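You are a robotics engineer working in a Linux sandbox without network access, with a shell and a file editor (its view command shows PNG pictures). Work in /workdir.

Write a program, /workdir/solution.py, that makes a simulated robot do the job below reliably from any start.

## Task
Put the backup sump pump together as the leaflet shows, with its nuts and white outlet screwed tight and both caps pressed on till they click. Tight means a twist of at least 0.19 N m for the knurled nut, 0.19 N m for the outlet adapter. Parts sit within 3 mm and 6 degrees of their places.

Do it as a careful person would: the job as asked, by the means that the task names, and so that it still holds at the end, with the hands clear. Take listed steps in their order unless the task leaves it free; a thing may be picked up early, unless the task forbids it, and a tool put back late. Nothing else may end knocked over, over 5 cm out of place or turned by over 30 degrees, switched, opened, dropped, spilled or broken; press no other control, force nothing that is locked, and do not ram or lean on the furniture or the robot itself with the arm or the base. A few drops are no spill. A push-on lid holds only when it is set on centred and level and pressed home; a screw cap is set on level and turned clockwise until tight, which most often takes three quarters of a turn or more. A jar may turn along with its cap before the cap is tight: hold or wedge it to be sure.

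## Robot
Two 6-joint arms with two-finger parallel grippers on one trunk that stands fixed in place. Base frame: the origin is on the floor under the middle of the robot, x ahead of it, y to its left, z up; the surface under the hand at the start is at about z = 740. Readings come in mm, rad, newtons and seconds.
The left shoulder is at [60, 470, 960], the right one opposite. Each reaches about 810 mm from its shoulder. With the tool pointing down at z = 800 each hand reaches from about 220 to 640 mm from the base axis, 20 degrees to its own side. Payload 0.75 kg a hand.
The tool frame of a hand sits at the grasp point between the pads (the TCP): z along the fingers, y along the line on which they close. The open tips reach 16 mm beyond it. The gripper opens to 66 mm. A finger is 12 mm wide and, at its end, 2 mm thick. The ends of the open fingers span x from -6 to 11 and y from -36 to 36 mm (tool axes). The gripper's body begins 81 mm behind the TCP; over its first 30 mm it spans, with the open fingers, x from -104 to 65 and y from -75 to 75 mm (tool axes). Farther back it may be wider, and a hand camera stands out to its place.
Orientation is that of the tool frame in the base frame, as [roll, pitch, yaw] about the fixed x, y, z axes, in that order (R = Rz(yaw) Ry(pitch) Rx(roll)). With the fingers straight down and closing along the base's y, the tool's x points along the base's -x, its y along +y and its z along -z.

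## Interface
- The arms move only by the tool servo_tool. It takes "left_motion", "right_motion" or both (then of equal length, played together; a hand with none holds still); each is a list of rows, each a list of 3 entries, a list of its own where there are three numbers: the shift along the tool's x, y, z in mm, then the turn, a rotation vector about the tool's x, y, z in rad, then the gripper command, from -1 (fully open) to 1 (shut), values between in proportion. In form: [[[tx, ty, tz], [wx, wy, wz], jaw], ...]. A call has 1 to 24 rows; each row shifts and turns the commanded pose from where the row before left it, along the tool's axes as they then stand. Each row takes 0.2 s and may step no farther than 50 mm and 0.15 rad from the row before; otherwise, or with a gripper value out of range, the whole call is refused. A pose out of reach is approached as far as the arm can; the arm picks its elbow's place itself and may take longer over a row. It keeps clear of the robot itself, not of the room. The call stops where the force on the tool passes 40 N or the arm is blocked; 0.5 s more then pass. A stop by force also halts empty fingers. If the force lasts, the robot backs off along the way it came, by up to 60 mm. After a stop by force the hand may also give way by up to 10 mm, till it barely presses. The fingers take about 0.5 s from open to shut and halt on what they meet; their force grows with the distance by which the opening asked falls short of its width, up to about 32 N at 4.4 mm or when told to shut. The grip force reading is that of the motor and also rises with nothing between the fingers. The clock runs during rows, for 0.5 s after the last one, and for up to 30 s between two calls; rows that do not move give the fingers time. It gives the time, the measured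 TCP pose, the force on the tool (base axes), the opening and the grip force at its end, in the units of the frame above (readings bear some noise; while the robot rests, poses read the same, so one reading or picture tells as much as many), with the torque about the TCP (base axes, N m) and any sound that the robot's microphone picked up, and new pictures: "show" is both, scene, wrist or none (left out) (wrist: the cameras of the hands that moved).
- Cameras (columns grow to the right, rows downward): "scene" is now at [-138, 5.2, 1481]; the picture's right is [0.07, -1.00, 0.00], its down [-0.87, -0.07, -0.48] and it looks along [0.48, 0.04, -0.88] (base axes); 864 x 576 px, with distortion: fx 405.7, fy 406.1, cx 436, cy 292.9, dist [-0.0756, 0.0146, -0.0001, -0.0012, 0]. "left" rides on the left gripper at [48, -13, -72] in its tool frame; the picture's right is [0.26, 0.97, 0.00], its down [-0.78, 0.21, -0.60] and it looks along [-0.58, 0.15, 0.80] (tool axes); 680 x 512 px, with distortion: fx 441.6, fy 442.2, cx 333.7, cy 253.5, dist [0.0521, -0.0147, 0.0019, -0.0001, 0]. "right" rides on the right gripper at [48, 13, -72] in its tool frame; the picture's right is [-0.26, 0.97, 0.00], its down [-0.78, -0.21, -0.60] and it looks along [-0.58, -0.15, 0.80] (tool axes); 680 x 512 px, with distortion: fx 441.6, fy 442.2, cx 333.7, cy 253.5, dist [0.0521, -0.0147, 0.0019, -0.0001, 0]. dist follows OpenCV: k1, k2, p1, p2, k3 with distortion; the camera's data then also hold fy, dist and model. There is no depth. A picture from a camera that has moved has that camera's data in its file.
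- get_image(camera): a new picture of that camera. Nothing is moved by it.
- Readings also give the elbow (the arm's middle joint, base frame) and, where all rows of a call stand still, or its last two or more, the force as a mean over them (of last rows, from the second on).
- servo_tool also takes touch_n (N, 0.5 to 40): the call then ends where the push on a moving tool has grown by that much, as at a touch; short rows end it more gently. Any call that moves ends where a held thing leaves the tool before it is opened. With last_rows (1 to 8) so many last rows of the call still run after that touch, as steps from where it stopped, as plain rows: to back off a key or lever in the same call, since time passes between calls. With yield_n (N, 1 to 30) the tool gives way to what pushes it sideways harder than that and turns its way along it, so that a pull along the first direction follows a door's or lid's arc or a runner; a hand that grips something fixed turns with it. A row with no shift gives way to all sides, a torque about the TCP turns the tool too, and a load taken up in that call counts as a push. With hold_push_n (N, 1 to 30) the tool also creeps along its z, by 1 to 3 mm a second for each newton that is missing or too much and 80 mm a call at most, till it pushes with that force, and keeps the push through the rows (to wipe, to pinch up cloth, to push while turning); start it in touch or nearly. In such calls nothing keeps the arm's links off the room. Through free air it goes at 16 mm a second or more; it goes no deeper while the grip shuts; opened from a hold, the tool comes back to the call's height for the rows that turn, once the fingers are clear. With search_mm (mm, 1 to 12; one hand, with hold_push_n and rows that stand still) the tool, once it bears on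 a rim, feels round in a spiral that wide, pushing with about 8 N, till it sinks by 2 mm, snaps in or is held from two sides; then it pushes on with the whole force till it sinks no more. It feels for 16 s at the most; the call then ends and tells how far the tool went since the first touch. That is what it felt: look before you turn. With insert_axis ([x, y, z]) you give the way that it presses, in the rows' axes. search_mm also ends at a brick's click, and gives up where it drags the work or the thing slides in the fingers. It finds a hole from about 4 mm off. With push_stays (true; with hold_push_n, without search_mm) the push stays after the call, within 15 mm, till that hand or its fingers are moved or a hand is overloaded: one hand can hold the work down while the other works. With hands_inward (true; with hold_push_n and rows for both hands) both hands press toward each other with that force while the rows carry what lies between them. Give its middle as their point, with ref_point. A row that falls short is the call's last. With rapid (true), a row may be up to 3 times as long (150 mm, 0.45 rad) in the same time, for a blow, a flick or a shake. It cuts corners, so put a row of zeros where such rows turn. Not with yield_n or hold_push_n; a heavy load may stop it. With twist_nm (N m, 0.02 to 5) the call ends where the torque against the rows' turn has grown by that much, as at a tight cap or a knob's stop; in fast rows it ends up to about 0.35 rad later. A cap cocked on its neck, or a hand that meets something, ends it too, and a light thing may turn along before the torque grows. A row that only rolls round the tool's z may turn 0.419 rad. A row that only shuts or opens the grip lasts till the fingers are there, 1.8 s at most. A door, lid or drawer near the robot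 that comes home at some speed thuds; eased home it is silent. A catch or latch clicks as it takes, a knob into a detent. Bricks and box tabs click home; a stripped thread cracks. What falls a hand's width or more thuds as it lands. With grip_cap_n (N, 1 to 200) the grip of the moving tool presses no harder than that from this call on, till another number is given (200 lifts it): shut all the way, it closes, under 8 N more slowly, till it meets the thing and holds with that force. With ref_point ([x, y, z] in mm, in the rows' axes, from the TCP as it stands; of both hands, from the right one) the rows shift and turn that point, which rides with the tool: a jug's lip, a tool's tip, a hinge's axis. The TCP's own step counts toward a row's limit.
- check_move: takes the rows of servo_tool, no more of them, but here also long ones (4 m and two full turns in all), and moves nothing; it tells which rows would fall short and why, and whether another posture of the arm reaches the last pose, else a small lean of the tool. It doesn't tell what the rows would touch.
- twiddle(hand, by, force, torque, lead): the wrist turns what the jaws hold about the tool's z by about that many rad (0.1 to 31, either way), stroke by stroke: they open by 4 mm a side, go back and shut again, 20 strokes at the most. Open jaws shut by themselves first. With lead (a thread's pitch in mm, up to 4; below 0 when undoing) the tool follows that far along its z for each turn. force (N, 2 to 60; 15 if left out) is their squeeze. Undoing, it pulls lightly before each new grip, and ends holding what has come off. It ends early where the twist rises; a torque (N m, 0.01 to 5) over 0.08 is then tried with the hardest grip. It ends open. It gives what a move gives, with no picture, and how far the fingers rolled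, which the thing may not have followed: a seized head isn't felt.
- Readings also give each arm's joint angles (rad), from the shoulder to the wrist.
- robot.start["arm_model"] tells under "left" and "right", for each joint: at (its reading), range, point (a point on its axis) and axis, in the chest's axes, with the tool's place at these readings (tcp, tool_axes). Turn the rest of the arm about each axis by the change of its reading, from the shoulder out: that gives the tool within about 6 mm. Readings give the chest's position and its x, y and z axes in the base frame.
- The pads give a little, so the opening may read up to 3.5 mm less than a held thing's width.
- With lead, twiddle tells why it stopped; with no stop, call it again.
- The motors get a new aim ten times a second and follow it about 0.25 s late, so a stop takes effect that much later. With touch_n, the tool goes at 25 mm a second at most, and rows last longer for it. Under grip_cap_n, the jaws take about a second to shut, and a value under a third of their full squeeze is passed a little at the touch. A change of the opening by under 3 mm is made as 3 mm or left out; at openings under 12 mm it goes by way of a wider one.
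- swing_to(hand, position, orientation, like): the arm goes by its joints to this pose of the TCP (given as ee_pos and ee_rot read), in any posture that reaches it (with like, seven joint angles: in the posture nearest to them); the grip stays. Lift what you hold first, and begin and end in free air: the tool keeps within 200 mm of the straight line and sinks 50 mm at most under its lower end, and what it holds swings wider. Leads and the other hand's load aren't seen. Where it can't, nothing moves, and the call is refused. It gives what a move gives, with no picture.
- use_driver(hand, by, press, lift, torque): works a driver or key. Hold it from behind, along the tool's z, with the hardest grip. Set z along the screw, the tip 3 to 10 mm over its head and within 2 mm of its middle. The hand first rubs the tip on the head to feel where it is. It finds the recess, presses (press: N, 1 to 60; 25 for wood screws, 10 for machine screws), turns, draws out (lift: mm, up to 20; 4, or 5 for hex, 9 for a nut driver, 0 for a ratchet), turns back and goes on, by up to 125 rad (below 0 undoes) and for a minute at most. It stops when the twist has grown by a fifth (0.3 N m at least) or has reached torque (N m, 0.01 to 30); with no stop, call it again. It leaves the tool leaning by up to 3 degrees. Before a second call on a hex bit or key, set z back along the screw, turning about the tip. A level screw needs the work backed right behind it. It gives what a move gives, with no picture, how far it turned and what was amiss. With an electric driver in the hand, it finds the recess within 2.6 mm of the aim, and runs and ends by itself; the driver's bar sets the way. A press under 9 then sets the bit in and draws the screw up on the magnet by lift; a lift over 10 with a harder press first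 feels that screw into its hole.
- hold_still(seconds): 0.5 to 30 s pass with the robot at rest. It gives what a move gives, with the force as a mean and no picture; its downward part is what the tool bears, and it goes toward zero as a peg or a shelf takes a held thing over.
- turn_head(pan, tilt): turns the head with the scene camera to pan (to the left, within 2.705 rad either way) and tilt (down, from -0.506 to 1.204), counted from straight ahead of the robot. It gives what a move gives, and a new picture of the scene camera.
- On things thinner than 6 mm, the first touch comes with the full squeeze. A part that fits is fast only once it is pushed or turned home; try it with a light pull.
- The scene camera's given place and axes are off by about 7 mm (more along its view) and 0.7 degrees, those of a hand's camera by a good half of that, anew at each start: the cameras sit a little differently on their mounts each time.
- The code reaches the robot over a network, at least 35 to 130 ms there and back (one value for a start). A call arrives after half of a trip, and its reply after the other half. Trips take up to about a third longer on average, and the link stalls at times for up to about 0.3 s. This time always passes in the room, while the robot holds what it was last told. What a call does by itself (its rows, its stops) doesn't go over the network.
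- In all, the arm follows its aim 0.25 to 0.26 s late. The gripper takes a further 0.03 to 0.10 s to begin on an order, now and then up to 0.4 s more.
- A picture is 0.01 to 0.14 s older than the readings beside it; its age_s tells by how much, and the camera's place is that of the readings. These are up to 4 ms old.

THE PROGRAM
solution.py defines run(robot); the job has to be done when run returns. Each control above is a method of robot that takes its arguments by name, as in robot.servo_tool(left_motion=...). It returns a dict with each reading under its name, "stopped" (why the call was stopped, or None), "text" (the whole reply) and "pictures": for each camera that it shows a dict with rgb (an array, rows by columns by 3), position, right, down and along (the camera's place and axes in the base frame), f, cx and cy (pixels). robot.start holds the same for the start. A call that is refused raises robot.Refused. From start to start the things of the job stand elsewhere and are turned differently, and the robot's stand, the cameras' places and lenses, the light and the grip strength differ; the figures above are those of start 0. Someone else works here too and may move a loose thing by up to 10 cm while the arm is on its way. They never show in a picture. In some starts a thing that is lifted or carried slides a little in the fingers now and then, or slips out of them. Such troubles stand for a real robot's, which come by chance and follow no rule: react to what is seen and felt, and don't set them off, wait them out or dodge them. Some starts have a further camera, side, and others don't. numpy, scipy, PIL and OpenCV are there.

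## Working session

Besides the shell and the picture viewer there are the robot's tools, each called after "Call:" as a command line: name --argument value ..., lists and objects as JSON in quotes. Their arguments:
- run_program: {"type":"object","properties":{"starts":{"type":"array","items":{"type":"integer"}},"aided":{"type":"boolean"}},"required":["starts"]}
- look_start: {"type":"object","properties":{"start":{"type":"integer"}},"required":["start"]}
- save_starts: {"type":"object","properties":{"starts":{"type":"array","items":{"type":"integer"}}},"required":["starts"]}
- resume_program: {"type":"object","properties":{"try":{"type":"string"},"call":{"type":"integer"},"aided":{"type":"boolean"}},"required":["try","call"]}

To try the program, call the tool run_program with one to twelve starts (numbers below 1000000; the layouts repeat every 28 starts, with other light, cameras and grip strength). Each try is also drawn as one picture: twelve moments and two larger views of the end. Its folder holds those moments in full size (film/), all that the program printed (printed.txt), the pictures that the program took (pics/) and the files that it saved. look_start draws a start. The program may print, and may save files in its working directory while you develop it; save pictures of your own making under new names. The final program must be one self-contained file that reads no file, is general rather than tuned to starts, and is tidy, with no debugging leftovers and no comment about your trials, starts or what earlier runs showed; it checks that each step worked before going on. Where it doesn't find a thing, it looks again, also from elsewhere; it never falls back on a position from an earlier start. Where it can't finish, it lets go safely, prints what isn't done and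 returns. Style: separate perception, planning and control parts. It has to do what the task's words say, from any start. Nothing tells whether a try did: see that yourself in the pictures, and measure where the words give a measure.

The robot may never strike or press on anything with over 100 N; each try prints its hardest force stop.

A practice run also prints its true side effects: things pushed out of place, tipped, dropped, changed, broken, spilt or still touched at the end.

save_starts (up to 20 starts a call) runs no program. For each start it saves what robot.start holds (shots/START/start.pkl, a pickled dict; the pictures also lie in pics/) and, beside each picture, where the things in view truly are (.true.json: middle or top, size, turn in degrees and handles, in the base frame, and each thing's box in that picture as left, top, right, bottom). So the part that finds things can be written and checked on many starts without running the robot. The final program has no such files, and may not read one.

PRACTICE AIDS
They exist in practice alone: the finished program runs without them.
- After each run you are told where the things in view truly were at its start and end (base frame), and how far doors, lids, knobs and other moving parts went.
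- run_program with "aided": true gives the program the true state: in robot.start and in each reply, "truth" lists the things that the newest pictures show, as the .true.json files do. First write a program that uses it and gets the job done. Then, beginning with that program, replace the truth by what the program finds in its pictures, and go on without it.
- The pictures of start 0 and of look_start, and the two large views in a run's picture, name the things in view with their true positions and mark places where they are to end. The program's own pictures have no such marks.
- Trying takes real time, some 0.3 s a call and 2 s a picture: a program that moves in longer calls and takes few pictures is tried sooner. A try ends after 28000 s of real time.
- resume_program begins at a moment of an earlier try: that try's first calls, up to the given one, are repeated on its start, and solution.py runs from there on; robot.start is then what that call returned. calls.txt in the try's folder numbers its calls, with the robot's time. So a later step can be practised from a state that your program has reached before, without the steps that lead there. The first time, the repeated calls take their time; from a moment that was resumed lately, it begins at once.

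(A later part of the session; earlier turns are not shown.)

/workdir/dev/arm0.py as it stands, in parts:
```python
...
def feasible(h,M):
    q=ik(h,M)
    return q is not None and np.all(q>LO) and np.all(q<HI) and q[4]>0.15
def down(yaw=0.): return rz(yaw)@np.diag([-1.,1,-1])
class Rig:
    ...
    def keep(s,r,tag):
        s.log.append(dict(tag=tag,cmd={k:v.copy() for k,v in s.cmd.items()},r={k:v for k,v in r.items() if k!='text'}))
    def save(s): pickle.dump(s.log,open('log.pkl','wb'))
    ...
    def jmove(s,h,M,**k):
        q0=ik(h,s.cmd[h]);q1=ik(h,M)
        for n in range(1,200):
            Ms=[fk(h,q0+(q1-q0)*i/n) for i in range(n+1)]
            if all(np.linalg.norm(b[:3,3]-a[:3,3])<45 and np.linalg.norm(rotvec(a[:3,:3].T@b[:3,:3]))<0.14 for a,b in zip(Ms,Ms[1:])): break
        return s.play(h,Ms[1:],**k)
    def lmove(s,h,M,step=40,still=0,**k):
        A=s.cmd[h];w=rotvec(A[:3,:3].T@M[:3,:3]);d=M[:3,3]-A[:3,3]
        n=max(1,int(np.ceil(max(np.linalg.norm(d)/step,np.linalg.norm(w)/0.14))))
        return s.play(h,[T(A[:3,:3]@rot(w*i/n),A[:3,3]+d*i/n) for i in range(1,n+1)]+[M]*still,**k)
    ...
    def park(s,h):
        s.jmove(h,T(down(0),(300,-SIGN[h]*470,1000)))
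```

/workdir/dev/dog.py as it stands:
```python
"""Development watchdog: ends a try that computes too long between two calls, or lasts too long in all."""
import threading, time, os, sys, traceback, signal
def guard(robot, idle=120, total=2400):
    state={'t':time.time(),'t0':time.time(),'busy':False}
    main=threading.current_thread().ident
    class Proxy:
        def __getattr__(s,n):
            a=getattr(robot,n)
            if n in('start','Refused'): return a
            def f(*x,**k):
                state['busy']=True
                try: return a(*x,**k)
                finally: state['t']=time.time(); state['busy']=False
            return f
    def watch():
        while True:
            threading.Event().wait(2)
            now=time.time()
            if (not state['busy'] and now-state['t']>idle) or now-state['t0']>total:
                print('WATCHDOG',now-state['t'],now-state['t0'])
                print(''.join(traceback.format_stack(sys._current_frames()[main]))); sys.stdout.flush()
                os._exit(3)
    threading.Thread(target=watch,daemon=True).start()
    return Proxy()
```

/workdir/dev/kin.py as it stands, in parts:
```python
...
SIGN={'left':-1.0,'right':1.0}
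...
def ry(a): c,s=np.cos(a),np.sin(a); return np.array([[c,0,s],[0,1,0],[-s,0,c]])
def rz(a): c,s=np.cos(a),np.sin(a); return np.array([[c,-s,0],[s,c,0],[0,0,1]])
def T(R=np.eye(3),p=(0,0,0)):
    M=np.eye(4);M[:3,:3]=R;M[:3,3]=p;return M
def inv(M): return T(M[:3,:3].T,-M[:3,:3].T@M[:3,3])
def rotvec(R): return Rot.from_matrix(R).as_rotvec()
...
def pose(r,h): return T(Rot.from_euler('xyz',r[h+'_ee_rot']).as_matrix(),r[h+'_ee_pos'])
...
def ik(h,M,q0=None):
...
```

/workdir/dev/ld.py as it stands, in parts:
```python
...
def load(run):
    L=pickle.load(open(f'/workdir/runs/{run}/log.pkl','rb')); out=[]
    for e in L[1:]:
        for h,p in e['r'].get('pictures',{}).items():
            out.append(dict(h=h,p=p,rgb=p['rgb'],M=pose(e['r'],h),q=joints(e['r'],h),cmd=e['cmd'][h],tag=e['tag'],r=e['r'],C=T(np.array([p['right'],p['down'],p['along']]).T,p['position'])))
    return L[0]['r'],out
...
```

```bash
cd /workdir; cat > solution.py <<'E'
import sys; sys.path.insert(0,'/workdir/dev')
from arm0 import *
from dog import guard
def run(robot):
    robot=guard(robot,total=900)
    np.set_printoptions(precision=1,suppress=True,linewidth=200)
    g=Rig(robot)
    def H(r): return [(t['centre'],t['yaw'],t['tilt'],t['foot_top_z']) for t in r.get('truth',[]) if 'housing' in t['name']]
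    def say(t,r,h): print(t,r[h+'_ee_pos'],r[h+'_ft_force'],r[h+'_moment'],r[h+'_gripper_width'],r[h+'_finger_force'],r['stopped'],H(r))
    g.park('left');h='right'
    R=down(np.radians(-33))
    say('above',g.jmove(h,T(R,(413,-73,900)),still=0) if 0 else g.jmove(h,T(R,(413,-73,900)),show='both'),h)
    say('still',robot.hold_still(seconds=1),h)
    say('down',g.lmove(h,T(R,(413,-73,786)),step=20,show='both'),h)
    say('grip',g.lmove(h,T(R,(413,-73,786)),jaw=1,still=4,show='both'),h)
    say('drag',g.lmove(h,T(R,(383,-73,786)),step=5,still=2,show='both'),h)
    say('lift',g.lmove(h,T(R,(383,-73,850)),step=8,still=2,show='both'),h)
    say('still',robot.hold_still(seconds=1),h)
    R2=down(np.radians(20))
    say('move',g.lmove(h,T(R2,(370,-30,850)),step=8,still=2,show='both'),h)
    say('lower',g.lmove(h,T(R2,(370,-30,786)),step=8,still=2,show='both'),h)
    say('open',g.lmove(h,T(R2,(370,-30,786)),jaw=-1,still=3),h)
    r=g.lmove(h,T(R2,(370,-30,900)),step=20,show='both');say('up',r,h)
    print(r['text'])
E
```

```text
(no output)
```

Call:
run_program --starts '[0]' --aided true

```text
start 0: the program ran to its end; ended at 23 s after 12 calls; force stops 3, the hardest at 59 N; side effects: none; picture: runs/009_start0/film.png
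truly, at the start (base frame, mm): pump housing middle [444.0, -18.0, 782.0], turned 102.0 degrees; impeller shaft middle [590.0, -195.0, 782.0], turned -90.0 degrees; impeller middle [405.0, 451.0, 766.0], turned 157.0 degrees; seal ring middle [402.0, 302.0, 752.0], turned -90.0 degrees; pump motor middle [553.0, 235.0, 776.0], turned 73.0 degrees; check poppet middle [539.0, -438.0, 759.0], turned -144.0 degrees; riser pipe middle [481.0, -465.0, 780.0], turned 126.0 degrees; float rod middle [590.0, -315.0, 811.0], turned -90.0 degrees; float bumper middle [288.0, -32.0, 747.0], turned -90.0 degrees; float middle [422.0, -264.0, 765.0], turned 106.0 degrees; knurled nut middle [431.0, -199.0, 748.0], turned -77.0 degrees; knurled nut middle [603.0, -29.0, 748.0], turned -138.0 degrees; knurled nut middle [379.0, 194.0, 748.0], turned 156.0 degrees; terminal cap middle [667.0, 483.0, 750.0], turned -83.0 degrees; outlet adapter middle [510.0, -361.0, 763.0], turned 91.0 degrees; float stop middle [441.0, -356.0, 749.0], turned 31.0 degrees
truly, at the end (base frame, mm): pump housing middle [427.0, -29.0, 782.0], turned 100.0 degrees; impeller shaft middle [590.0, -195.0, 782.0], turned -90.0 degrees; impeller middle [405.0, 451.0, 766.0], turned 157.0 degrees; seal ring middle [402.0, 302.0, 752.0], turned -90.0 degrees; pump motor middle [553.0, 235.0, 776.0], turned 73.0 degrees; check poppet middle [539.0, -438.0, 759.0], turned -144.0 degrees; riser pipe middle [481.0, -465.0, 780.0], turned 126.0 degrees; float rod middle [590.0, -315.0, 811.0], turned -90.0 degrees; float bumper middle [288.0, -32.0, 747.0], turned -90.0 degrees; float middle [422.0, -264.0, 765.0], turned 106.0 degrees; knurled nut middle [431.0, -199.0, 748.0], turned -77.0 degrees; knurled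 nut middle [603.0, -29.0, 748.0], turned -138.0 degrees; knurled nut middle [379.0, 194.0, 748.0], turned 156.0 degrees; terminal cap middle [667.0, 483.0, 750.0], turned -83.0 degrees; outlet adapter middle [510.0, -361.0, 763.0], turned 91.0 degrees; float stop middle [441.0, -356.0, 749.0], turned 31.0 degrees
eadings are from after the stop); the commanded pose is now the measured one []
lift [393.6, -83.3, 792.8] [-0.4, -0.8, 4.9] [-0.09, 0.08, 0.01] 34.2 32.1 stopped in row 6 (right hand): the force on the tool passed its limit at 40 N (the readings are from after the stop); the commanded pose is now the measured one [([427.0, -31.0, 782.0], 98.0, 0, [740.0, 824.0])]
still [393.6, -83.3, 792.8] [-0.7, -0.6, 4.0] [-0.14, 0.14, -0.01] 34.2 32.0 None [([427.0, -31.0, 782.0], 98.0, 0, [740.0, 824.0])]
!!  stopped in row 7 (right hand): the force on the tool passed its limit at 40 N (the readings are from after the stop); the commanded pose is now the measured one []
move [404.3, -84.7, 792.5] [7.9, 8.7, 1.7] [-0.01, -0.01, -0.34] 38.6 31.6 stopped in row 7 (right hand): the force on the tool passed its limit at 40 N (the readings are from after the stop); the commanded pose is now the measured one [([427.0, -29.0, 782.0], 100.0, 0, [740.0, 824.0])]
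!!  stopped in row 7 (right hand): the force on the tool passed its limit at 59 N (the readings are from after the stop); the commanded pose is now the measured one []
lower [405.9, -86.1, 784.8] [-3.5, -4.0, 5.9] [0.73, -0.08, -0.14] 37.8 31.9 stopped in row 7 (right hand): the force on the tool passed its limit at 59 N (the readings are from after the stop); the commanded pose is now the measured one [([427.0, -29.0, 782.0], 100.0, 0, [740.0, 824.0])]
open [408.3, -87.8, 786.8] [0.7, -2.1, 2.7] [-0.15, 0.11, 0.03] 65.4 0.1 None [([427.0, -29.0, 782.0], 100.0, 0, [740.0, 824.0])]
up [408.1, -83.4, 882.8] [1.6, 0.5, -4.4] [0.07, -0.16, 0.01] 65.6 0.1 None [([427.0, -29.0, 782.0], 100.0, 0, [740.0, 824.0])]
clock: 22.6
left_ee_pos: [300.7, 469.8, 997.6]
left_ee_rot: [-3.128, -0.011, -3.141]
left_ft_force: [-1.4, -0.3, 0.0]
left_moment: [-0.01, -0.11, -0.01]
left_gripper_width: 65.9
left_finger_force: 0.0
left_joint angles: [-0.01, -0.361, 0.0, 2.147, 0.014, 1.367, -0.016]
left_elbow: [9.9, 469.0, 1261.8]
right_ee_pos: [408.1, -83.4, 882.8]
right_ee_rot: [-3.07, -0.018, 2.834]
right_ft_force: [1.6, 0.5, -4.4]
right_moment: [0.07, -0.16, 0.01]
right_gripper_width: 65.6
right_finger_force: 0.1
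right_joint angles: [0.843, 0.716, 0.0, 1.075, -0.012, 1.424, 1.15]
right_elbow: [220.9, -289.9, 1147.0]
right joints allow a turn about the tool's z of: [1.92, -4.189]
chest position: [0.2, 0.1, 959.9]
chest axes: [[1.0, 0.0, 0.0], [0.0, 1.0, 0.0], [0.0, 0.0, 1.0]]
head pan, tilt: [0.075, 1.068]
stops so far: 3, the hardest at 59 N
```

```bash
cd /workdir; cut -c1-330 runs/009_start0/printed.txt | head -14
```

```text
above [408.4, -75.2, 901.4] [-6.7, -8.0, -0.8] [-0.11, 0.2, 0.0] 65.9 0.1 None [([444.0, -18.0, 782.0], 102.0, 0, [740.0, 824.0])]
still [409.3, -75.0, 901.4] [-7.0, -8.1, -0.2] [-0.11, 0.18, 0.0] 65.9 0.0 None [([444.0, -18.0, 782.0], 102.0, 0, [740.0, 824.0])]
down [413.4, -70.6, 791.0] [0.8, 0.7, 2.5] [-0.07, 0.15, -0.01] 65.9 0.1 None [([444.0, -18.0, 782.0], 102.0, 0, [740.0, 824.0])]
grip [413.2, -72.1, 789.5] [-1.7, -0.9, 5.9] [0.22, -0.17, -0.04] 34.7 32.1 None [([444.0, -18.0, 782.0], 102.0, 0, [740.0, 824.0])]
drag [408.3, -75.1, 789.3] [25.8, 22.8, 0.0] [-0.25, -0.01, -0.3] 34.2 32.4 None [([440.0, -20.0, 782.0], 101.0, 0, [740.0, 824.0])]
!!  stopped in row 6 (right hand): the force on the tool passed its limit at 40 N (the readings are from after the stop); the commanded pose is now the measured one []
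lift [393.6, -83.3, 792.8] [-0.4, -0.8, 4.9] [-0.09, 0.08, 0.01] 34.2 32.1 stopped in row 6 (right hand): the force on the tool passed its limit at 40 N (the readings are from after the stop); the commanded pose is now the measured one [([427.0, -31.0, 782.0], 98.0, 0, [740.0, 824.0])]
still [393.6, -83.3, 792.8] [-0.7, -0.6, 4.0] [-0.14, 0.14, -0.01] 34.2 32.0 None [([427.0, -31.0, 782.0], 98.0, 0, [740.0, 824.0])]
!!  stopped in row 7 (right hand): the force on the tool passed its limit at 40 N (the readings are from after the stop); the commanded pose is now the measured one []
move [404.3, -84.7, 792.5] [7.9, 8.7, 1.7] [-0.01, -0.01, -0.34] 38.6 31.6 stopped in row 7 (right hand): the force on the tool passed its limit at 40 N (the readings are from after the stop); the commanded pose is now the measured one [([427.0, -29.0, 782.0], 100.0, 0, [740.0, 824.0])]
!!  stopped in row 7 (right hand): the force on the tool passed its limit at 59 N (the readings are from after the stop); the commanded pose is now the measured one []
lower [405.9, -86.1, 784.8] [-3.5, -4.0, 5.9] [0.73, -0.08, -0.14] 37.8 31.9 stopped in row 7 (right hand): the force on the tool passed its limit at 59 N (the readings are from after the stop); the commanded pose is now the measured one [([427.0, -29.0, 782.0], 100.0, 0, [740.0, 824.0])]
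open [408.3, -87.8, 786.8] [0.7, -2.1, 2.7] [-0.15, 0.11, 0.03] 65.4 0.1 None [([427.0, -29.0, 782.0], 100.0, 0, [740.0, 824.0])]
up [408.1, -83.4, 882.8] [1.6, 0.5, -4.4] [0.07, -0.16, 0.01] 65.6 0.1 None [([427.0, -29.0, 782.0], 100.0, 0, [740.0, 824.0])]
```

View /workdir/runs/009_start0/film.png

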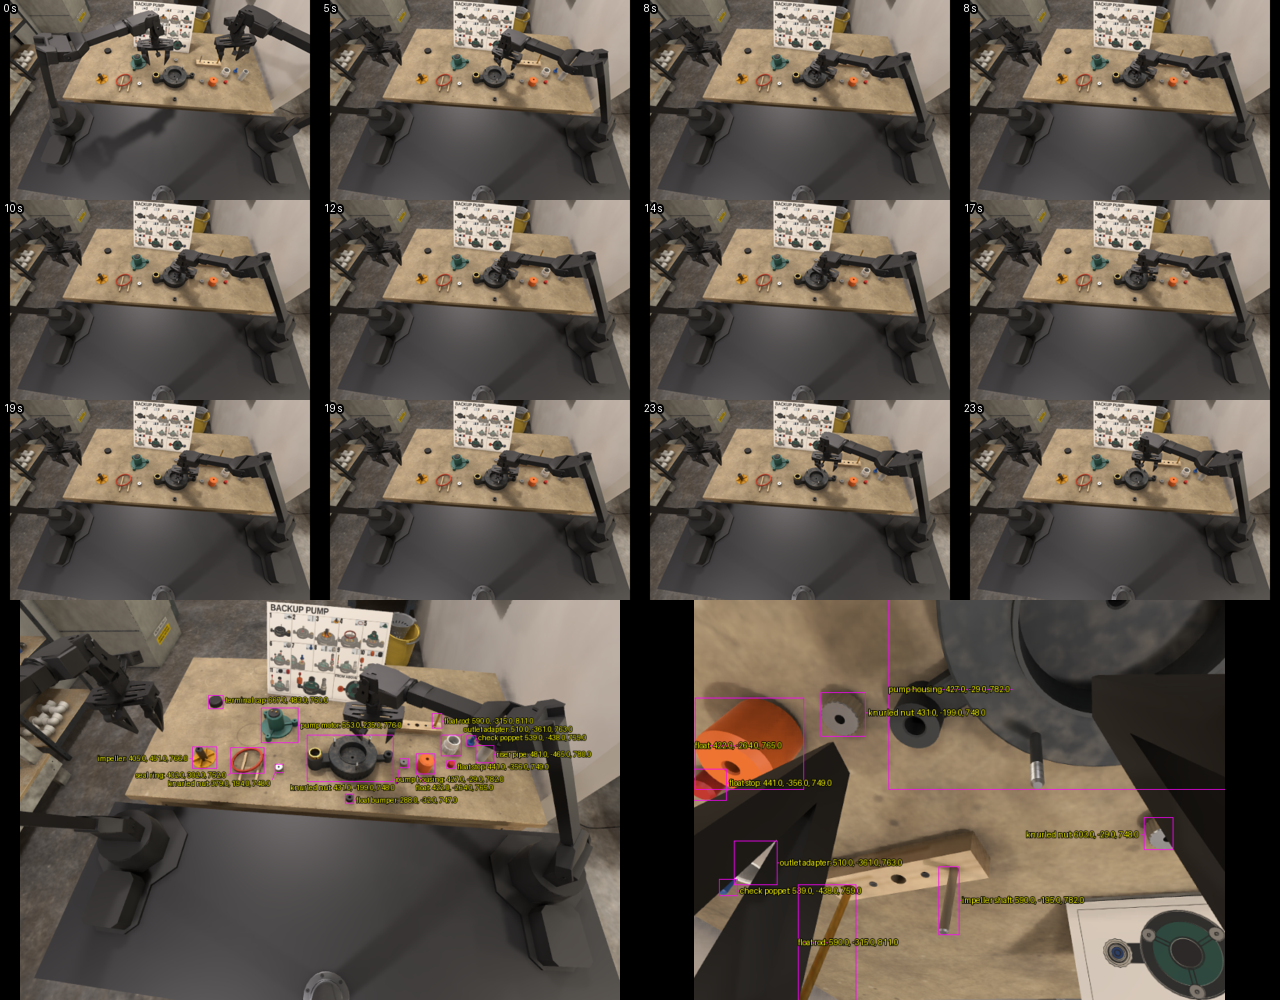

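```bash
cd /workdir/dev; cat > lay.py <<'E'
import json,glob,pickle,numpy as np
def things(s):
    out={}
    best=[]
    for f in glob.glob(f'/workdir/shots/{s}/pics/*.true.json'):
        for t in json.load(open(f))['things']:
            if not any(u['name']==t['name'] and u['centre']==t['centre'] for u in best): best.append(t)
    return best
if __name__=='__main__':
  for s in range(28):
    th=things(s); g=lambda n:[t for t in th if t['name']==n]
    H=g('pump housing')[0]; a=np.radians(H['yaw']); c=np.array(H['centre'][:2])-6*np.array([np.cos(a),np.sin(a)])
    sh=(g('impeller shaft') or [None])[0]
    def d(c,a):
        P=np.array([c+r*np.array([np.cos(a+b),np.sin(a+b)]) for r,b in((64,np.pi/2),(64,np.radians(210)),(64,np.radians(330)),(118,0))])
        return np.minimum(np.hypot(P[:,0]-60,P[:,1]-470),np.hypot(P[:,0]-60,P[:,1]+470))
    edge=sh['centre'][0]-340
    best=None
    for dx in range(-260,30,10):
        for dy in range(-200,201,10):
            for da in (0,):
                if c[0]+dx>=edge+70 and d(c+[dx,dy],a+da).max()<588:
                    k=np.hypot(dx,dy)
                    if best is None or k<best[0]: best=(round(k),dx,dy)
    print(s,len(th),'edge',edge,'shy',sh['centre'][1],'H',c.round(),H['yaw'],d(c,a).round(),best)
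E
python lay.py
```

```text
0 16 edge 250.0 shy -195.0 H [445. -24.] 102.0 [540. 585. 593. 523.] (10, -10, 0)
1 16 edge 250.0 shy -95.0 H [476.  40.] -93.0 [647. 538. 595. 567.] (64, -50, 40)
2 16 edge 250.0 shy -95.0 H [524. 112.] -92.0 [639. 529. 596. 653.] (78, -60, 50)
3 16 edge 200.0 shy -95.0 H [414.  86.] -94.0 [571. 462. 541. 559.] (0, 0, 0)
4 16 edge 250.0 shy -95.0 H [546. 139.] -91.0 [643. 532. 595. 660.] (78, -60, 50)
5 16 edge 250.0 shy -95.0 H [516. 117.] -92.0 [630. 519. 587. 651.] (71, -50, 50)
6 16 edge 300.0 shy -95.0 H [513.  69.] 96.0 [563. 667. 589. 524.] (85, -60, 60)
7 16 edge 300.0 shy -145.0 H [526.  72.] -91.0 [664. 553. 627. 629.] (91, -90, 10)
8 16 edge 250.0 shy -95.0 H [505. 120.] -90.0 [618. 507. 579. 646.] (64, -50, 40)
9 16 edge 250.0 shy -95.0 H [520. 141.] 80.0 [508. 619. 574. 525.] (36, -30, 20)
10 16 edge 300.0 shy -145.0 H [578.  56.] -85.0 [711. 602. 679. 668.] (143, -140, 30)
11 16 edge 250.0 shy -95.0 H [510. 148.] -108.0 [615. 508. 543. 600.] (28, -20, 20)
12 16 edge 250.0 shy -195.0 H [572.   9.] 92.0 [645. 692. 676. 613.] (130, -130, -10)
13 16 edge 250.0 shy -195.0 H [522.  20.] -63.0 [668. 582. 626. 644.] (92, -90, 20)
14 16 edge 250.0 shy -195.0 H [523.  28.] -89.0 [687. 579. 618. 600.] (100, -80, 60)
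15 16 edge 300.0 shy -145.0 H [524.  93.] -89.0 [648. 538. 612. 644.] (90, -90, 0)
16 16 edge 300.0 shy -245.0 H [583. -45.] -99.0 [718. 676. 611. 591.] (130, -110, -70)
17 16 edge 300.0 shy -145.0 H [509.  49.] -94.0 [667. 556. 623. 596.] (81, -70, 40)
18 16 edge 250.0 shy -95.0 H [503.  95.] -87.0 [628. 519. 598. 634.] (61, -60, -10)
19 16 edge 250.0 shy -145.0 H [502.  87.] -95.0 [637. 527. 595. 616.] (61, -60, 10)
20 16 edge 300.0 shy -145.0 H [595.  62.] -94.0 [727. 617. 680. 670.] (163, -110, 120)
21 16 edge 300.0 shy -145.0 H [603. 105.] -88.0 [707. 596. 664. 713.] (142, -110, 90)
22 16 edge 350.0 shy -95.0 H [629. 106.] -93.0 [732. 621. 678. 726.] (156, -110, 110)
23 16 edge 250.0 shy -95.0 H [518. 146.] -93.0 [616. 506. 567. 632.] (50, -40, 30)
24 16 edge 250.0 shy -195.0 H [449.  92.] 7.0 [494. 536. 602. 623.] (36, -30, 20)
25 16 edge 250.0 shy -195.0 H [484.  49.] -89.0 [644. 536. 607. 585.] (57, -40, 40)
26 16 edge 300.0 shy -195.0 H [583.  38.] -98.0 [734. 623. 666. 640.] (152, -140, 60)
27 16 edge 250.0 shy -45.0 H [485. 159.] -91.0 [580. 469. 536. 602.] (22, -20, 10)
```

```bash
cd /workdir; cat > solution.py <<'E'
import sys; sys.path.insert(0,'/workdir/dev')
from arm0 import *
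from dog import guard
def run(robot):
    robot=guard(robot,total=900)
    np.set_printoptions(precision=1,suppress=True,linewidth=200)
    g=Rig(robot)
    def H(r): return [(t['centre'][:2],t['yaw']) for t in r.get('truth',[]) if 'housing' in t['name']]
    def say(t,r): print(t,[(np.round(r[h+'_ee_pos']).tolist(),np.round(r[h+'_ft_force']).tolist(),r[h+'_gripper_width']) for h in SIGN],(r['stopped'] or '')[:30],H(r))
    def both(Ms,jaw,**k):
        rows={}
        for h in SIGN:
            C=g.cmd[h];rows[h+'_motion']=[]
            for M in Ms[h]:
                D=inv(C)@M; rows[h+'_motion'].append([D[:3,3].tolist(),rotvec(D[:3,:3]).tolist(),jaw]);C=M
            g.cmd[h]=C;g.jaw[h]=jaw
        g.r=robot.servo_tool(**rows,**k)
        if g.r['stopped']:
            for h in SIGN: g.cmd[h]=pose(g.r,h)
        return g.r
    t=[t for t in robot.start['truth'] if 'housing' in t['name']][0]
    a=np.radians(t['yaw']);u=np.array([np.cos(a),np.sin(a),0]);c=np.r_[t['centre'][:2],740]-6*u
    ends=sorted([c+118*u+[0,0,48],c-116*u+[0,0,30]],key=lambda p:-p[1])
    g.park('left');g.park('right');G={}
    for h,p in zip(SIGN,ends):
        az=np.arctan2(p[1]+SIGN[h]*470,p[0]-60)
        for lean in np.radians(np.arange(0,60,5)):
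            M=T(rz(az)@ry(-lean)@down(0),p)
            if feasible(h,M) and feasible(h,T(M[:3,:3],p+[0,0,60])) and ik(h,M)[2]>0.75: break
        print(h,np.degrees(lean),p)
        g.jmove(h,T(M[:3,:3],p+[0,0,120])@T(np.eye(3),(0,0,-30)));g.lmove(h,T(M[:3,:3],p+[0,0,40]),step=20)
        C=T(M[:3,:3],p+[0,0,8])
        for k in range(3):
            r=g.lmove(h,C,step=10);C[:3,3]+=0;e=p-np.array(r[h+'_ee_pos']);C=T(C[:3,:3],C[:3,3]+e*0.8)
        G[h]=g.cmd[h].copy()
    say('grip',both({h:[G[h]]*4 for h in SIGN},1.,show='scene'))
    for k in range(8):
        say('drag',both({h:[T(G[h][:3,:3],g.cmd[h][:3,3]+np.array([-4,0,0])*i) for i in range(1,6)] for h in SIGN},1.,show='wrist' if k%4==3 else 'none'))
    say('relax',both({h:[T(G[h][:3,:3],g.cmd[h][:3,3]+(np.array(g.r[h+'_ee_pos'])-g.cmd[h][:3,3])*i/3) for i in range(1,4)] for h in SIGN},1.))
    g.lmove('left',g.cmd['left'],jaw=-1,still=3);g.lmove('left',T(G['left'][:3,:3],g.cmd['left'][:3,3]+[0,0,100]),step=20)
    for k in range(4):
        say('one',g.lmove('right',T(G['right'][:3,:3],g.cmd['right'][:3,3]+[-20,0,0]),step=4,show='wrist' if k==3 else 'none'))
        if g.r['stopped']: g.cmd['right']=pose(g.r,'right')
    g.lmove('right',T(G['right'][:3,:3],g.r['right_ee_pos']),step=5)
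    g.lmove('right',g.cmd['right'],jaw=-1,still=3);say('end',g.lmove('right',T(G['right'][:3,:3],g.cmd['right'][:3,3]+[0,0,100]),step=20,show='both'))
E
```

```text
(no output)
```

Call:
run_program --starts '[20,26]' --aided true

```text
start 20: the program ran to its end; ended at 56 s after 31 calls; force stops 0; side effects: none; picture: runs/010_start20/film.png
truly, at the start (base frame, mm): pump housing middle [595.0, 56.0, 782.0], turned -94.0 degrees; impeller shaft middle [640.0, -145.0, 782.0], turned -90.0 degrees; impeller middle [537.0, 568.0, 766.0], turned -5.0 degrees; seal ring middle [425.0, 335.0, 755.0], turned -90.0 degrees; pump motor middle [591.0, 297.0, 776.0], turned -78.0 degrees; check poppet middle [726.0, -266.0, 759.0], turned 44.0 degrees; riser pipe middle [468.0, -239.0, 780.0], turned 109.0 degrees; float rod middle [640.0, -265.0, 811.0], turned -90.0 degrees; float bumper middle [579.0, -291.0, 747.0], turned 48.0 degrees; float middle [573.0, -375.0, 765.0], turned 164.0 degrees; knurled nut middle [372.0, 114.0, 748.0], turned 148.0 degrees; knurled nut middle [347.0, -127.0, 748.0], turned 133.0 degrees; knurled nut middle [367.0, 231.0, 748.0], turned -34.0 degrees; terminal cap middle [729.0, 344.0, 750.0], turned 44.0 degrees; outlet adapter middle [555.0, -196.0, 763.0], turned 62.0 degrees; float stop middle [360.0, -9.0, 749.0], turned -80.0 degrees
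truly, at the end (base frame, mm): pump housing middle [593.0, 56.0, 782.0], turned -93.0 degrees; impeller shaft middle [640.0, -145.0, 782.0], turned -90.0 degrees; impeller middle [537.0, 568.0, 766.0], turned -5.0 degrees; seal ring middle [425.0, 335.0, 755.0], turned -90.0 degrees; pump motor middle [591.0, 297.0, 776.0], turned -78.0 degrees; check poppet middle [726.0, -266.0, 759.0], turned 44.0 degrees; riser pipe middle [468.0, -239.0, 780.0], turned 109.0 degrees; float rod middle [640.0, -265.0, 811.0], turned -90.0 degrees; float bumper middle [579.0, -291.0, 747.0], turned 48.0 degrees; float middle [573.0, -375.0, 765.0], turned 164.0 degrees; knurled nut middle [372.0, 114.0, 748.0], turned 148.0 degrees; knurled nut middle [347.0, -127.0, 748.0], turned 133.0 degrees; knurled nut middle [367.0, 231.0, 748.0], turned -34.0 degrees; terminal cap middle [729.0, 344.0, 750.0], turned 44.0 degrees; outlet adapter middle [555.0, -196.0, 763.0], turned 62.0 degrees; float stop middle [360.0, -9.0, 749.0], turned -80.0 degrees
left 10.0 [603.5 177.7 770. ]
right 29.999999999999996 [587.2 -55.7 788. ]
grip [([606.0, 178.0, 774.0], [2.0, -1.0, 13.0], 29.7), ([583.0, -48.0, 792.0], [-8.0, -7.0, 13.0], 50.1)]  [([595.0, 56.0], -94.0)]
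drag [([598.0, 180.0, 774.0], [24.0, -12.0, 4.0], 29.7), ([575.0, -51.0, 793.0], [20.0, 16.0, 1.0], 49.0)]  [([594.0, 56.0], -93.0)]
drag [([569.0, 183.0, 757.0], [-4.0, 2.0, 1.0], 0.0), ([555.0, -66.0, 778.0], [-13.0, -13.0, 0.0], 8.4)] stopped in row 5 (left hand):  [([593.0, 56.0], -93.0)]
drag [([556.0, 188.0, 757.0], [11.0, -5.0, 0.0], 0.0), ([538.0, -65.0, 770.0], [10.0, 10.0, -5.0], 0.0)]  [([593.0, 56.0], -93.0)]
drag [([538.0, 191.0, 757.0], [12.0, -4.0, 1.0], 0.0), ([519.0, -65.0, 771.0], [10.0, 8.0, -6.0], 0.0)]  [([593.0, 56.0], -93.0)]
drag [([517.0, 192.0, 757.0], [11.0, -4.0, -0.0], 0.0), ([498.0, -64.0, 772.0], [9.0, 9.0, -5.0], 0.0)]  [([593.0, 56.0], -93.0)]
drag [([498.0, 191.0, 757.0], [10.0, -3.0, -1.0], 0.0), ([478.0, -65.0, 772.0], [7.0, 8.0, -5.0], 0.0)]  [([593.0, 56.0], -93.0)]
drag [([479.0, 191.0, 757.0], [9.0, -4.0, 1.0], 0.0), ([459.0, -64.0, 773.0], [8.0, 8.0, -7.0], 0.0)]  [([593.0, 56.0], -93.0)]
drag [([458.0, 191.0, 757.0], [10.0, -4.0, 0.0], 0.0), ([439.0, -64.0, 772.0], [7.0, 7.0, -6.0], 0.0)]  [([593.0, 56.0], -93.0)]
relax [([457.0, 191.0, 757.0], [-4.0, 2.0, 1.0], 0.0), ([442.0, -61.0, 776.0], [-3.0, -4.0, 1.0], 0.0)]  [([593.0, 56.0], -93.0)]
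one [([455.0, 194.0, 847.0], [1.0, -1.0, -4.0], 65.5), ([424.0, -63.0, 769.0], [5.0, 6.0, -6.0], 0.0)]  [([593.0, 56.0], -93.0)]
one [([455.0, 194.0, 848.0], [2.0, -2.0, -4.0], 65.5), ([404.0, -62.0, 769.0], [5.0, 7.0, -5.0], 0.0)]  [([593.0, 56.0], -93.0)]
one [([455.0, 193.0, 848.0], [2.0, -2.0, -4.0], 65.5), ([385.0, -61.0, 769.0], [5.0, 7.0, -6.0], 0.0)]  [([593.0, 56.0], -93.0)]
one [([455.0, 193.0, 849.0], [2.0, -1.0, -4.0], 65.5), ([365.0, -62.0, 769.0], [4.0, 7.0, -4.0], 0.0)]  [([593.0, 56.0], -93.0)]
end [([455.0, 193.0, 850.0], [2.0, -2.0, -3.0], 65.5), ([365.0, -63.0, 863.0], [1.0, 0.0, -6.0], 65.5)]  [([593.0, 56.0], -93.0)]

start 26: the program ran to its end; ended at 51 s after 31 calls; force stops 0; side effects: standby riser on the floor; picture: runs/010_start26/film.png
truly, at the start (base frame, mm): pump housing middle [582.0, 32.0, 782.0], turned -98.0 degrees; impeller shaft middle [640.0, -195.0, 782.0], turned -90.0 degrees; impeller middle [553.0, 476.0, 766.0], turned 4.0 degrees; seal ring middle [387.0, 222.0, 749.0], turned -90.0 degrees; pump motor middle [737.0, 327.0, 776.0], turned -80.0 degrees; check poppet middle [735.0, -330.0, 759.0], turned 63.0 degrees; riser pipe middle [443.0, -118.0, 780.0], turned 107.0 degrees; float rod middle [640.0, -315.0, 811.0], turned -90.0 degrees; float bumper middle [697.0, -242.0, 747.0], turned 140.0 degrees; float middle [521.0, -410.0, 765.0], turned -83.0 degrees; knurled nut middle [457.0, 378.0, 748.0], turned 112.0 degrees; knurled nut middle [441.0, 77.0, 748.0], turned -49.0 degrees; knurled nut middle [366.0, 15.0, 748.0], turned 94.0 degrees; terminal cap middle [548.0, 327.0, 750.0], turned 154.0 degrees; outlet adapter middle [404.0, -260.0, 763.0], turned -160.0 degrees;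 float stop middle [473.0, -258.0, 749.0], turned 16.0 degrees
truly, at the end (base frame, mm): pump housing middle [577.0, 33.0, 782.0], turned -96.0 degrees; impeller shaft middle [640.0, -195.0, 782.0], turned -90.0 degrees; impeller middle [553.0, 476.0, 766.0], turned 4.0 degrees; seal ring middle [387.0, 222.0, 749.0], turned -90.0 degrees; pump motor middle [737.0, 327.0, 776.0], turned -80.0 degrees; check poppet middle [735.0, -330.0, 759.0], turned 63.0 degrees; riser pipe middle [-93.0, -447.0, 17.0], turned 43.0 degrees; float rod middle [640.0, -315.0, 811.0], turned -90.0 degrees; float bumper middle [697.0, -242.0, 747.0], turned 140.0 degrees; float middle [521.0, -410.0, 765.0], turned -83.0 degrees; knurled nut middle [457.0, 378.0, 748.0], turned 112.0 degrees; knurled nut middle [441.0, 77.0, 748.0], turned -49.0 degrees; knurled nut middle [366.0, 15.0, 748.0], turned 94.0 degrees; terminal cap middle [548.0, 327.0, 750.0], turned 154.0 degrees; outlet adapter middle [404.0, -260.0, 763.0], turned -160.0 degrees; float stop middle [473.0, -258.0, 749.0], turned 16.0 degrees
left 14.999999999999998 [599.  152.8 770. ]
right 20.0 [566.4 -78.9 788. ]
grip [([601.0, 155.0, 772.0], [-11.0, 7.0, 10.0], 29.8), ([565.0, -82.0, 785.0], [-14.0, -12.0, 6.0], 53.2)]  [([582.0, 32.0], -98.0)]
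drag [([593.0, 156.0, 773.0], [23.0, -11.0, 3.0], 29.8), ([559.0, -88.0, 783.0], [19.0, 11.0, 0.0], 49.5)]  [([579.0, 32.0], -97.0)]
drag [([569.0, 166.0, 762.0], [-6.0, 4.0, 1.0], 0.0), ([534.0, -98.0, 768.0], [-6.0, -5.0, -0.0], 0.0)] stopped in row 5 (right hand): [([577.0, 33.0], -96.0)]
drag [([551.0, 169.0, 755.0], [11.0, -6.0, -3.0], 0.0), ([517.0, -102.0, 760.0], [11.0, 7.0, -4.0], 0.0)]  [([577.0, 33.0], -96.0)]
drag [([530.0, 169.0, 755.0], [10.0, -5.0, -4.0], 0.0), ([498.0, -102.0, 760.0], [9.0, 6.0, -4.0], 0.0)]  [([577.0, 33.0], -96.0)]
drag [([512.0, 169.0, 755.0], [9.0, -6.0, -4.0], 0.0), ([477.0, -101.0, 760.0], [8.0, 7.0, -4.0], 0.0)]  [([577.0, 33.0], -96.0)]
drag [([491.0, 169.0, 756.0], [8.0, -5.0, -4.0], 0.0), ([456.0, -101.0, 761.0], [8.0, 7.0, -5.0], 0.0)]  [([577.0, 33.0], -96.0)]
drag [([471.0, 168.0, 756.0], [7.0, -6.0, -4.0], 0.0), ([436.0, -101.0, 761.0], [8.0, 7.0, -5.0], 0.0)]  [([577.0, 33.0], -96.0)]
drag [([451.0, 168.0, 756.0], [7.0, -6.0, -5.0], 0.0), ([416.0, -102.0, 762.0], [6.0, 7.0, -4.0], 0.0)]  [([577.0, 33.0], -96.0)]
relax [([454.0, 169.0, 757.0], [4.0, -4.0, -2.0], 0.0), ([417.0, -102.0, 762.0], [3.0, 4.0, -2.0], 0.0)]  [([577.0, 33.0], -96.0)]
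one [([451.0, 172.0, 849.0], [2.0, -1.0, -4.0], 65.9), ([404.0, -107.0, 760.0], [7.0, 6.0, -3.0], 0.0)]  [([577.0, 33.0], -96.0)]
one [([452.0, 171.0, 850.0], [2.0, -2.0, -4.0], 65.9), ([385.0, -108.0, 760.0], [7.0, 6.0, -2.0], 0.0)]  [([577.0, 33.0], -96.0)]
one [([452.0, 171.0, 850.0], [1.0, -2.0, -5.0], 65.9), ([364.0, -108.0, 760.0], [6.0, 5.0, -3.0], 0.0)]  [([577.0, 33.0], -96.0)]
one [([452.0, 171.0, 851.0], [1.0, -2.0, -5.0], 65.9), ([345.0, -108.0, 760.0], [6.0, 6.0, -4.0], 0.0)]  [([577.0, 33.0], -96.0)]
end [([452.0, 171.0, 852.0], [4.0, -1.0, -4.0], 65.9), ([345.0, -116.0, 852.0], [-1.0, 0.0, -5.0], 65.9)]  [([577.0, 33.0], -96.0)]
```

```bash
cd /workdir/dev; python -c "
from lay import *
for s in range(28):
    o=[]
    for t in things(s):
        x,y,_=t['centre'];d=min(np.hypot(x-60,y-470),np.hypot(x-60,y+470))
        if (d>660 or d<300) and 'housing' not in t['name']: o.append('%s(%d,%d)%d'%(t['name'].split()[-1],x,y,d))
    print(s,*o)
"; ls ../runs/010_start20/film ../runs/010_start20/pics
```

```text
0 nut(603,-29)699
1 cap(760,491)700 stop(620,86)679
2 nut(649,140)675
3 ring(328,386)280
4
5 cap(723,438)663 adapter(703,-242)682
6 shaft(640,-95)690 poppet(698,-206)690
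7 shaft(640,-145)664
8 ring(335,368)293 bumper(613,25)709 nut(659,133)687
9 cap(330,504)272
10 shaft(640,-145)664 cap(781,443)721
11 bumper(658,-172)668 adapter(729,-222)713
12 cap(717,315)675
13 impeller(332,435)274
14 impeller(341,457)281 poppet(642,-71)705 pipe(709,-248)685
15 shaft(640,-145)664
16 cap(769,342)720
17 shaft(640,-145)664 bumper(738,-273)706
18 float(712,-217)699
19 impeller(348,470)288 adapter(710,-205)701
20 shaft(640,-145)664 poppet(726,-266)696 cap(729,344)680
21 shaft(640,-145)664 adapter(711,-352)661
22 shaft(690,-95)733 poppet(730,-165)736 rod(690,-215)679 cap(734,532)676
23
24 poppet(640,47)717 nut(635,-44)715
25 bumper(602,-49)686 float(744,-295)706
26 motor(737,327)691 poppet(735,-330)689 bumper(697,-242)676
27 shaft(590,-45)679
../runs/010_start20/film:
00_0s.png
01_5s.png
02_11s.png
03_18s.png
04_27s.png
05_34s.png
06_34s.png
07_40s.png
08_47s.png
09_52s.png
10_56s.png
11_56s.png

../runs/010_start20/pics:
000_left.json
000_left.png
000_right.json
000_right.png
000_scene.json
000_scene.png
000_side.json
000_side.png
016_scene.json
016_scene.png
020_left.json
020_left.png
020_right.json
020_right.png
025_left.json
025_left.png
025_right.json
025_right.png
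034_right.json
034_right.png
038_right.json
038_right.png
038_scene.json
038_scene.png
```

```bash
cd /workdir; cat > solution.py <<'E'
import sys; sys.path.insert(0,'/workdir/dev')
from arm0 import *
from dog import guard
def run(robot):
    robot=guard(robot,total=900)
    np.set_printoptions(precision=1,suppress=True,linewidth=200)
    g=Rig(robot)
    def H(r): return [(t['centre'][:2],t['yaw']) for t in r.get('truth',[]) if 'housing' in t['name']]
    def say(t,r): print(t,*[(np.round(r[h+'_ee_pos']).astype(int).tolist(),np.round(r[h+'_ft_force']).astype(int).tolist()) for h in SIGN],(r['stopped'] or '')[:30],H(r))
    def both(Ms,**k):
        rows={}
        for h in SIGN:
            C=g.cmd[h];rows[h+'_motion']=[]
            for M in Ms[h]:
                D=inv(C)@M; rows[h+'_motion'].append([D[:3,3].tolist(),rotvec(D[:3,:3]).tolist(),g.jaw[h]]);C=M
            g.cmd[h]=C
        g.r=robot.servo_tool(**rows,**k)
        if g.r['stopped']:
            for h in SIGN: g.cmd[h]=pose(g.r,h)
        return g.r
    t=[t for t in robot.start['truth'] if 'housing' in t['name']][0]
    a=np.radians(t['yaw']);u=np.array([np.cos(a),np.sin(a),0]);c=np.r_[t['centre'][:2],740]-6*u
    g.park('left');g.park('right');G={}
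    if t['centre'][0]<450:
        g.jmove('right',T(rz(np.pi/2)@ry(-0.9)@down(0),(400,-50,930)))
        for k,yaw in enumerate((0,0.8,1.57,2.4,-0.8,-1.57)):
            g.jmove('left',T(down(yaw),(400,230,900)),jaw=-1 if k<4 else 1)
            g.r=dict(g.r,**{'pictures':robot.get_image(camera='right')['pictures']});g.keep(g.r,'see')
        g.save();return
    ends=sorted([('bore',c+118*u),('fork',c-116*u)],key=lambda p:-p[1][1])
    for h,(kind,p0) in zip(SIGN,ends):
        az=np.arctan2(p0[1]+SIGN[h]*470,p0[0]-60)*0.7;f=np.array([np.cos(az),np.sin(az),0])
        for lean in np.radians(np.arange(0,60,3)):
            R=rz(az)@ry(-lean)@down(0)
            edge=p0+f*-13+[0,0,62] if kind=='bore' else p0+f*15+[0,0,30]
            L=15 if kind=='bore' else 24
            p=edge-R@np.array([8+.204*L+3,0,16-L])
            M=T(R,p)
            if feasible(h,M) and feasible(h,T(M[:3,:3],p+[0,0,60])) and ik(h,M)[2]>0.6: break
        print(h,kind,np.degrees(lean),p)
        g.jmove(h,T(M[:3,:3],p+[0,0,120])@T(np.eye(3),(0,0,-30)),jaw=1 if kind=='bore' else 0.55)
        for back in(35,0):
            P=(M@T(np.eye(3),(0,0,-back)))[:3,3]
            C=T(R,P+(g.cmd[h][:3,3]-g.r[h+'_ee_pos']))
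            for k in range(3):
                r=g.lmove(h,C,step=10);e=P-np.array(r[h+'_ee_pos']);C=T(C[:3,:3],C[:3,3]+e*0.8)
        G[h]=g.cmd[h].copy()
    say('in',both({h:[G[h]] for h in SIGN},show='both'))
    for k in range(7):
        say('drag',both({h:[T(G[h][:3,:3],g.cmd[h][:3,3]+np.array([-4,0,-1.5*(k==0)])*i) for i in range(1,6)] for h in SIGN},show='wrist' if k%3==0 else 'none'))
        if g.r['stopped']: break
    both({h:[T(G[h][:3,:3],g.cmd[h][:3,3]+(np.array(g.r[h+'_ee_pos'])+[8,0,0]-g.cmd[h][:3,3])*i/3) for i in range(1,4)] for h in SIGN})
    say('end',both({h:[T(G[h][:3,:3],g.cmd[h][:3,3]+np.array([0,0,20*i])) for i in range(1,6)] for h in SIGN},show='both'))
E
```

```text
(no output)
```

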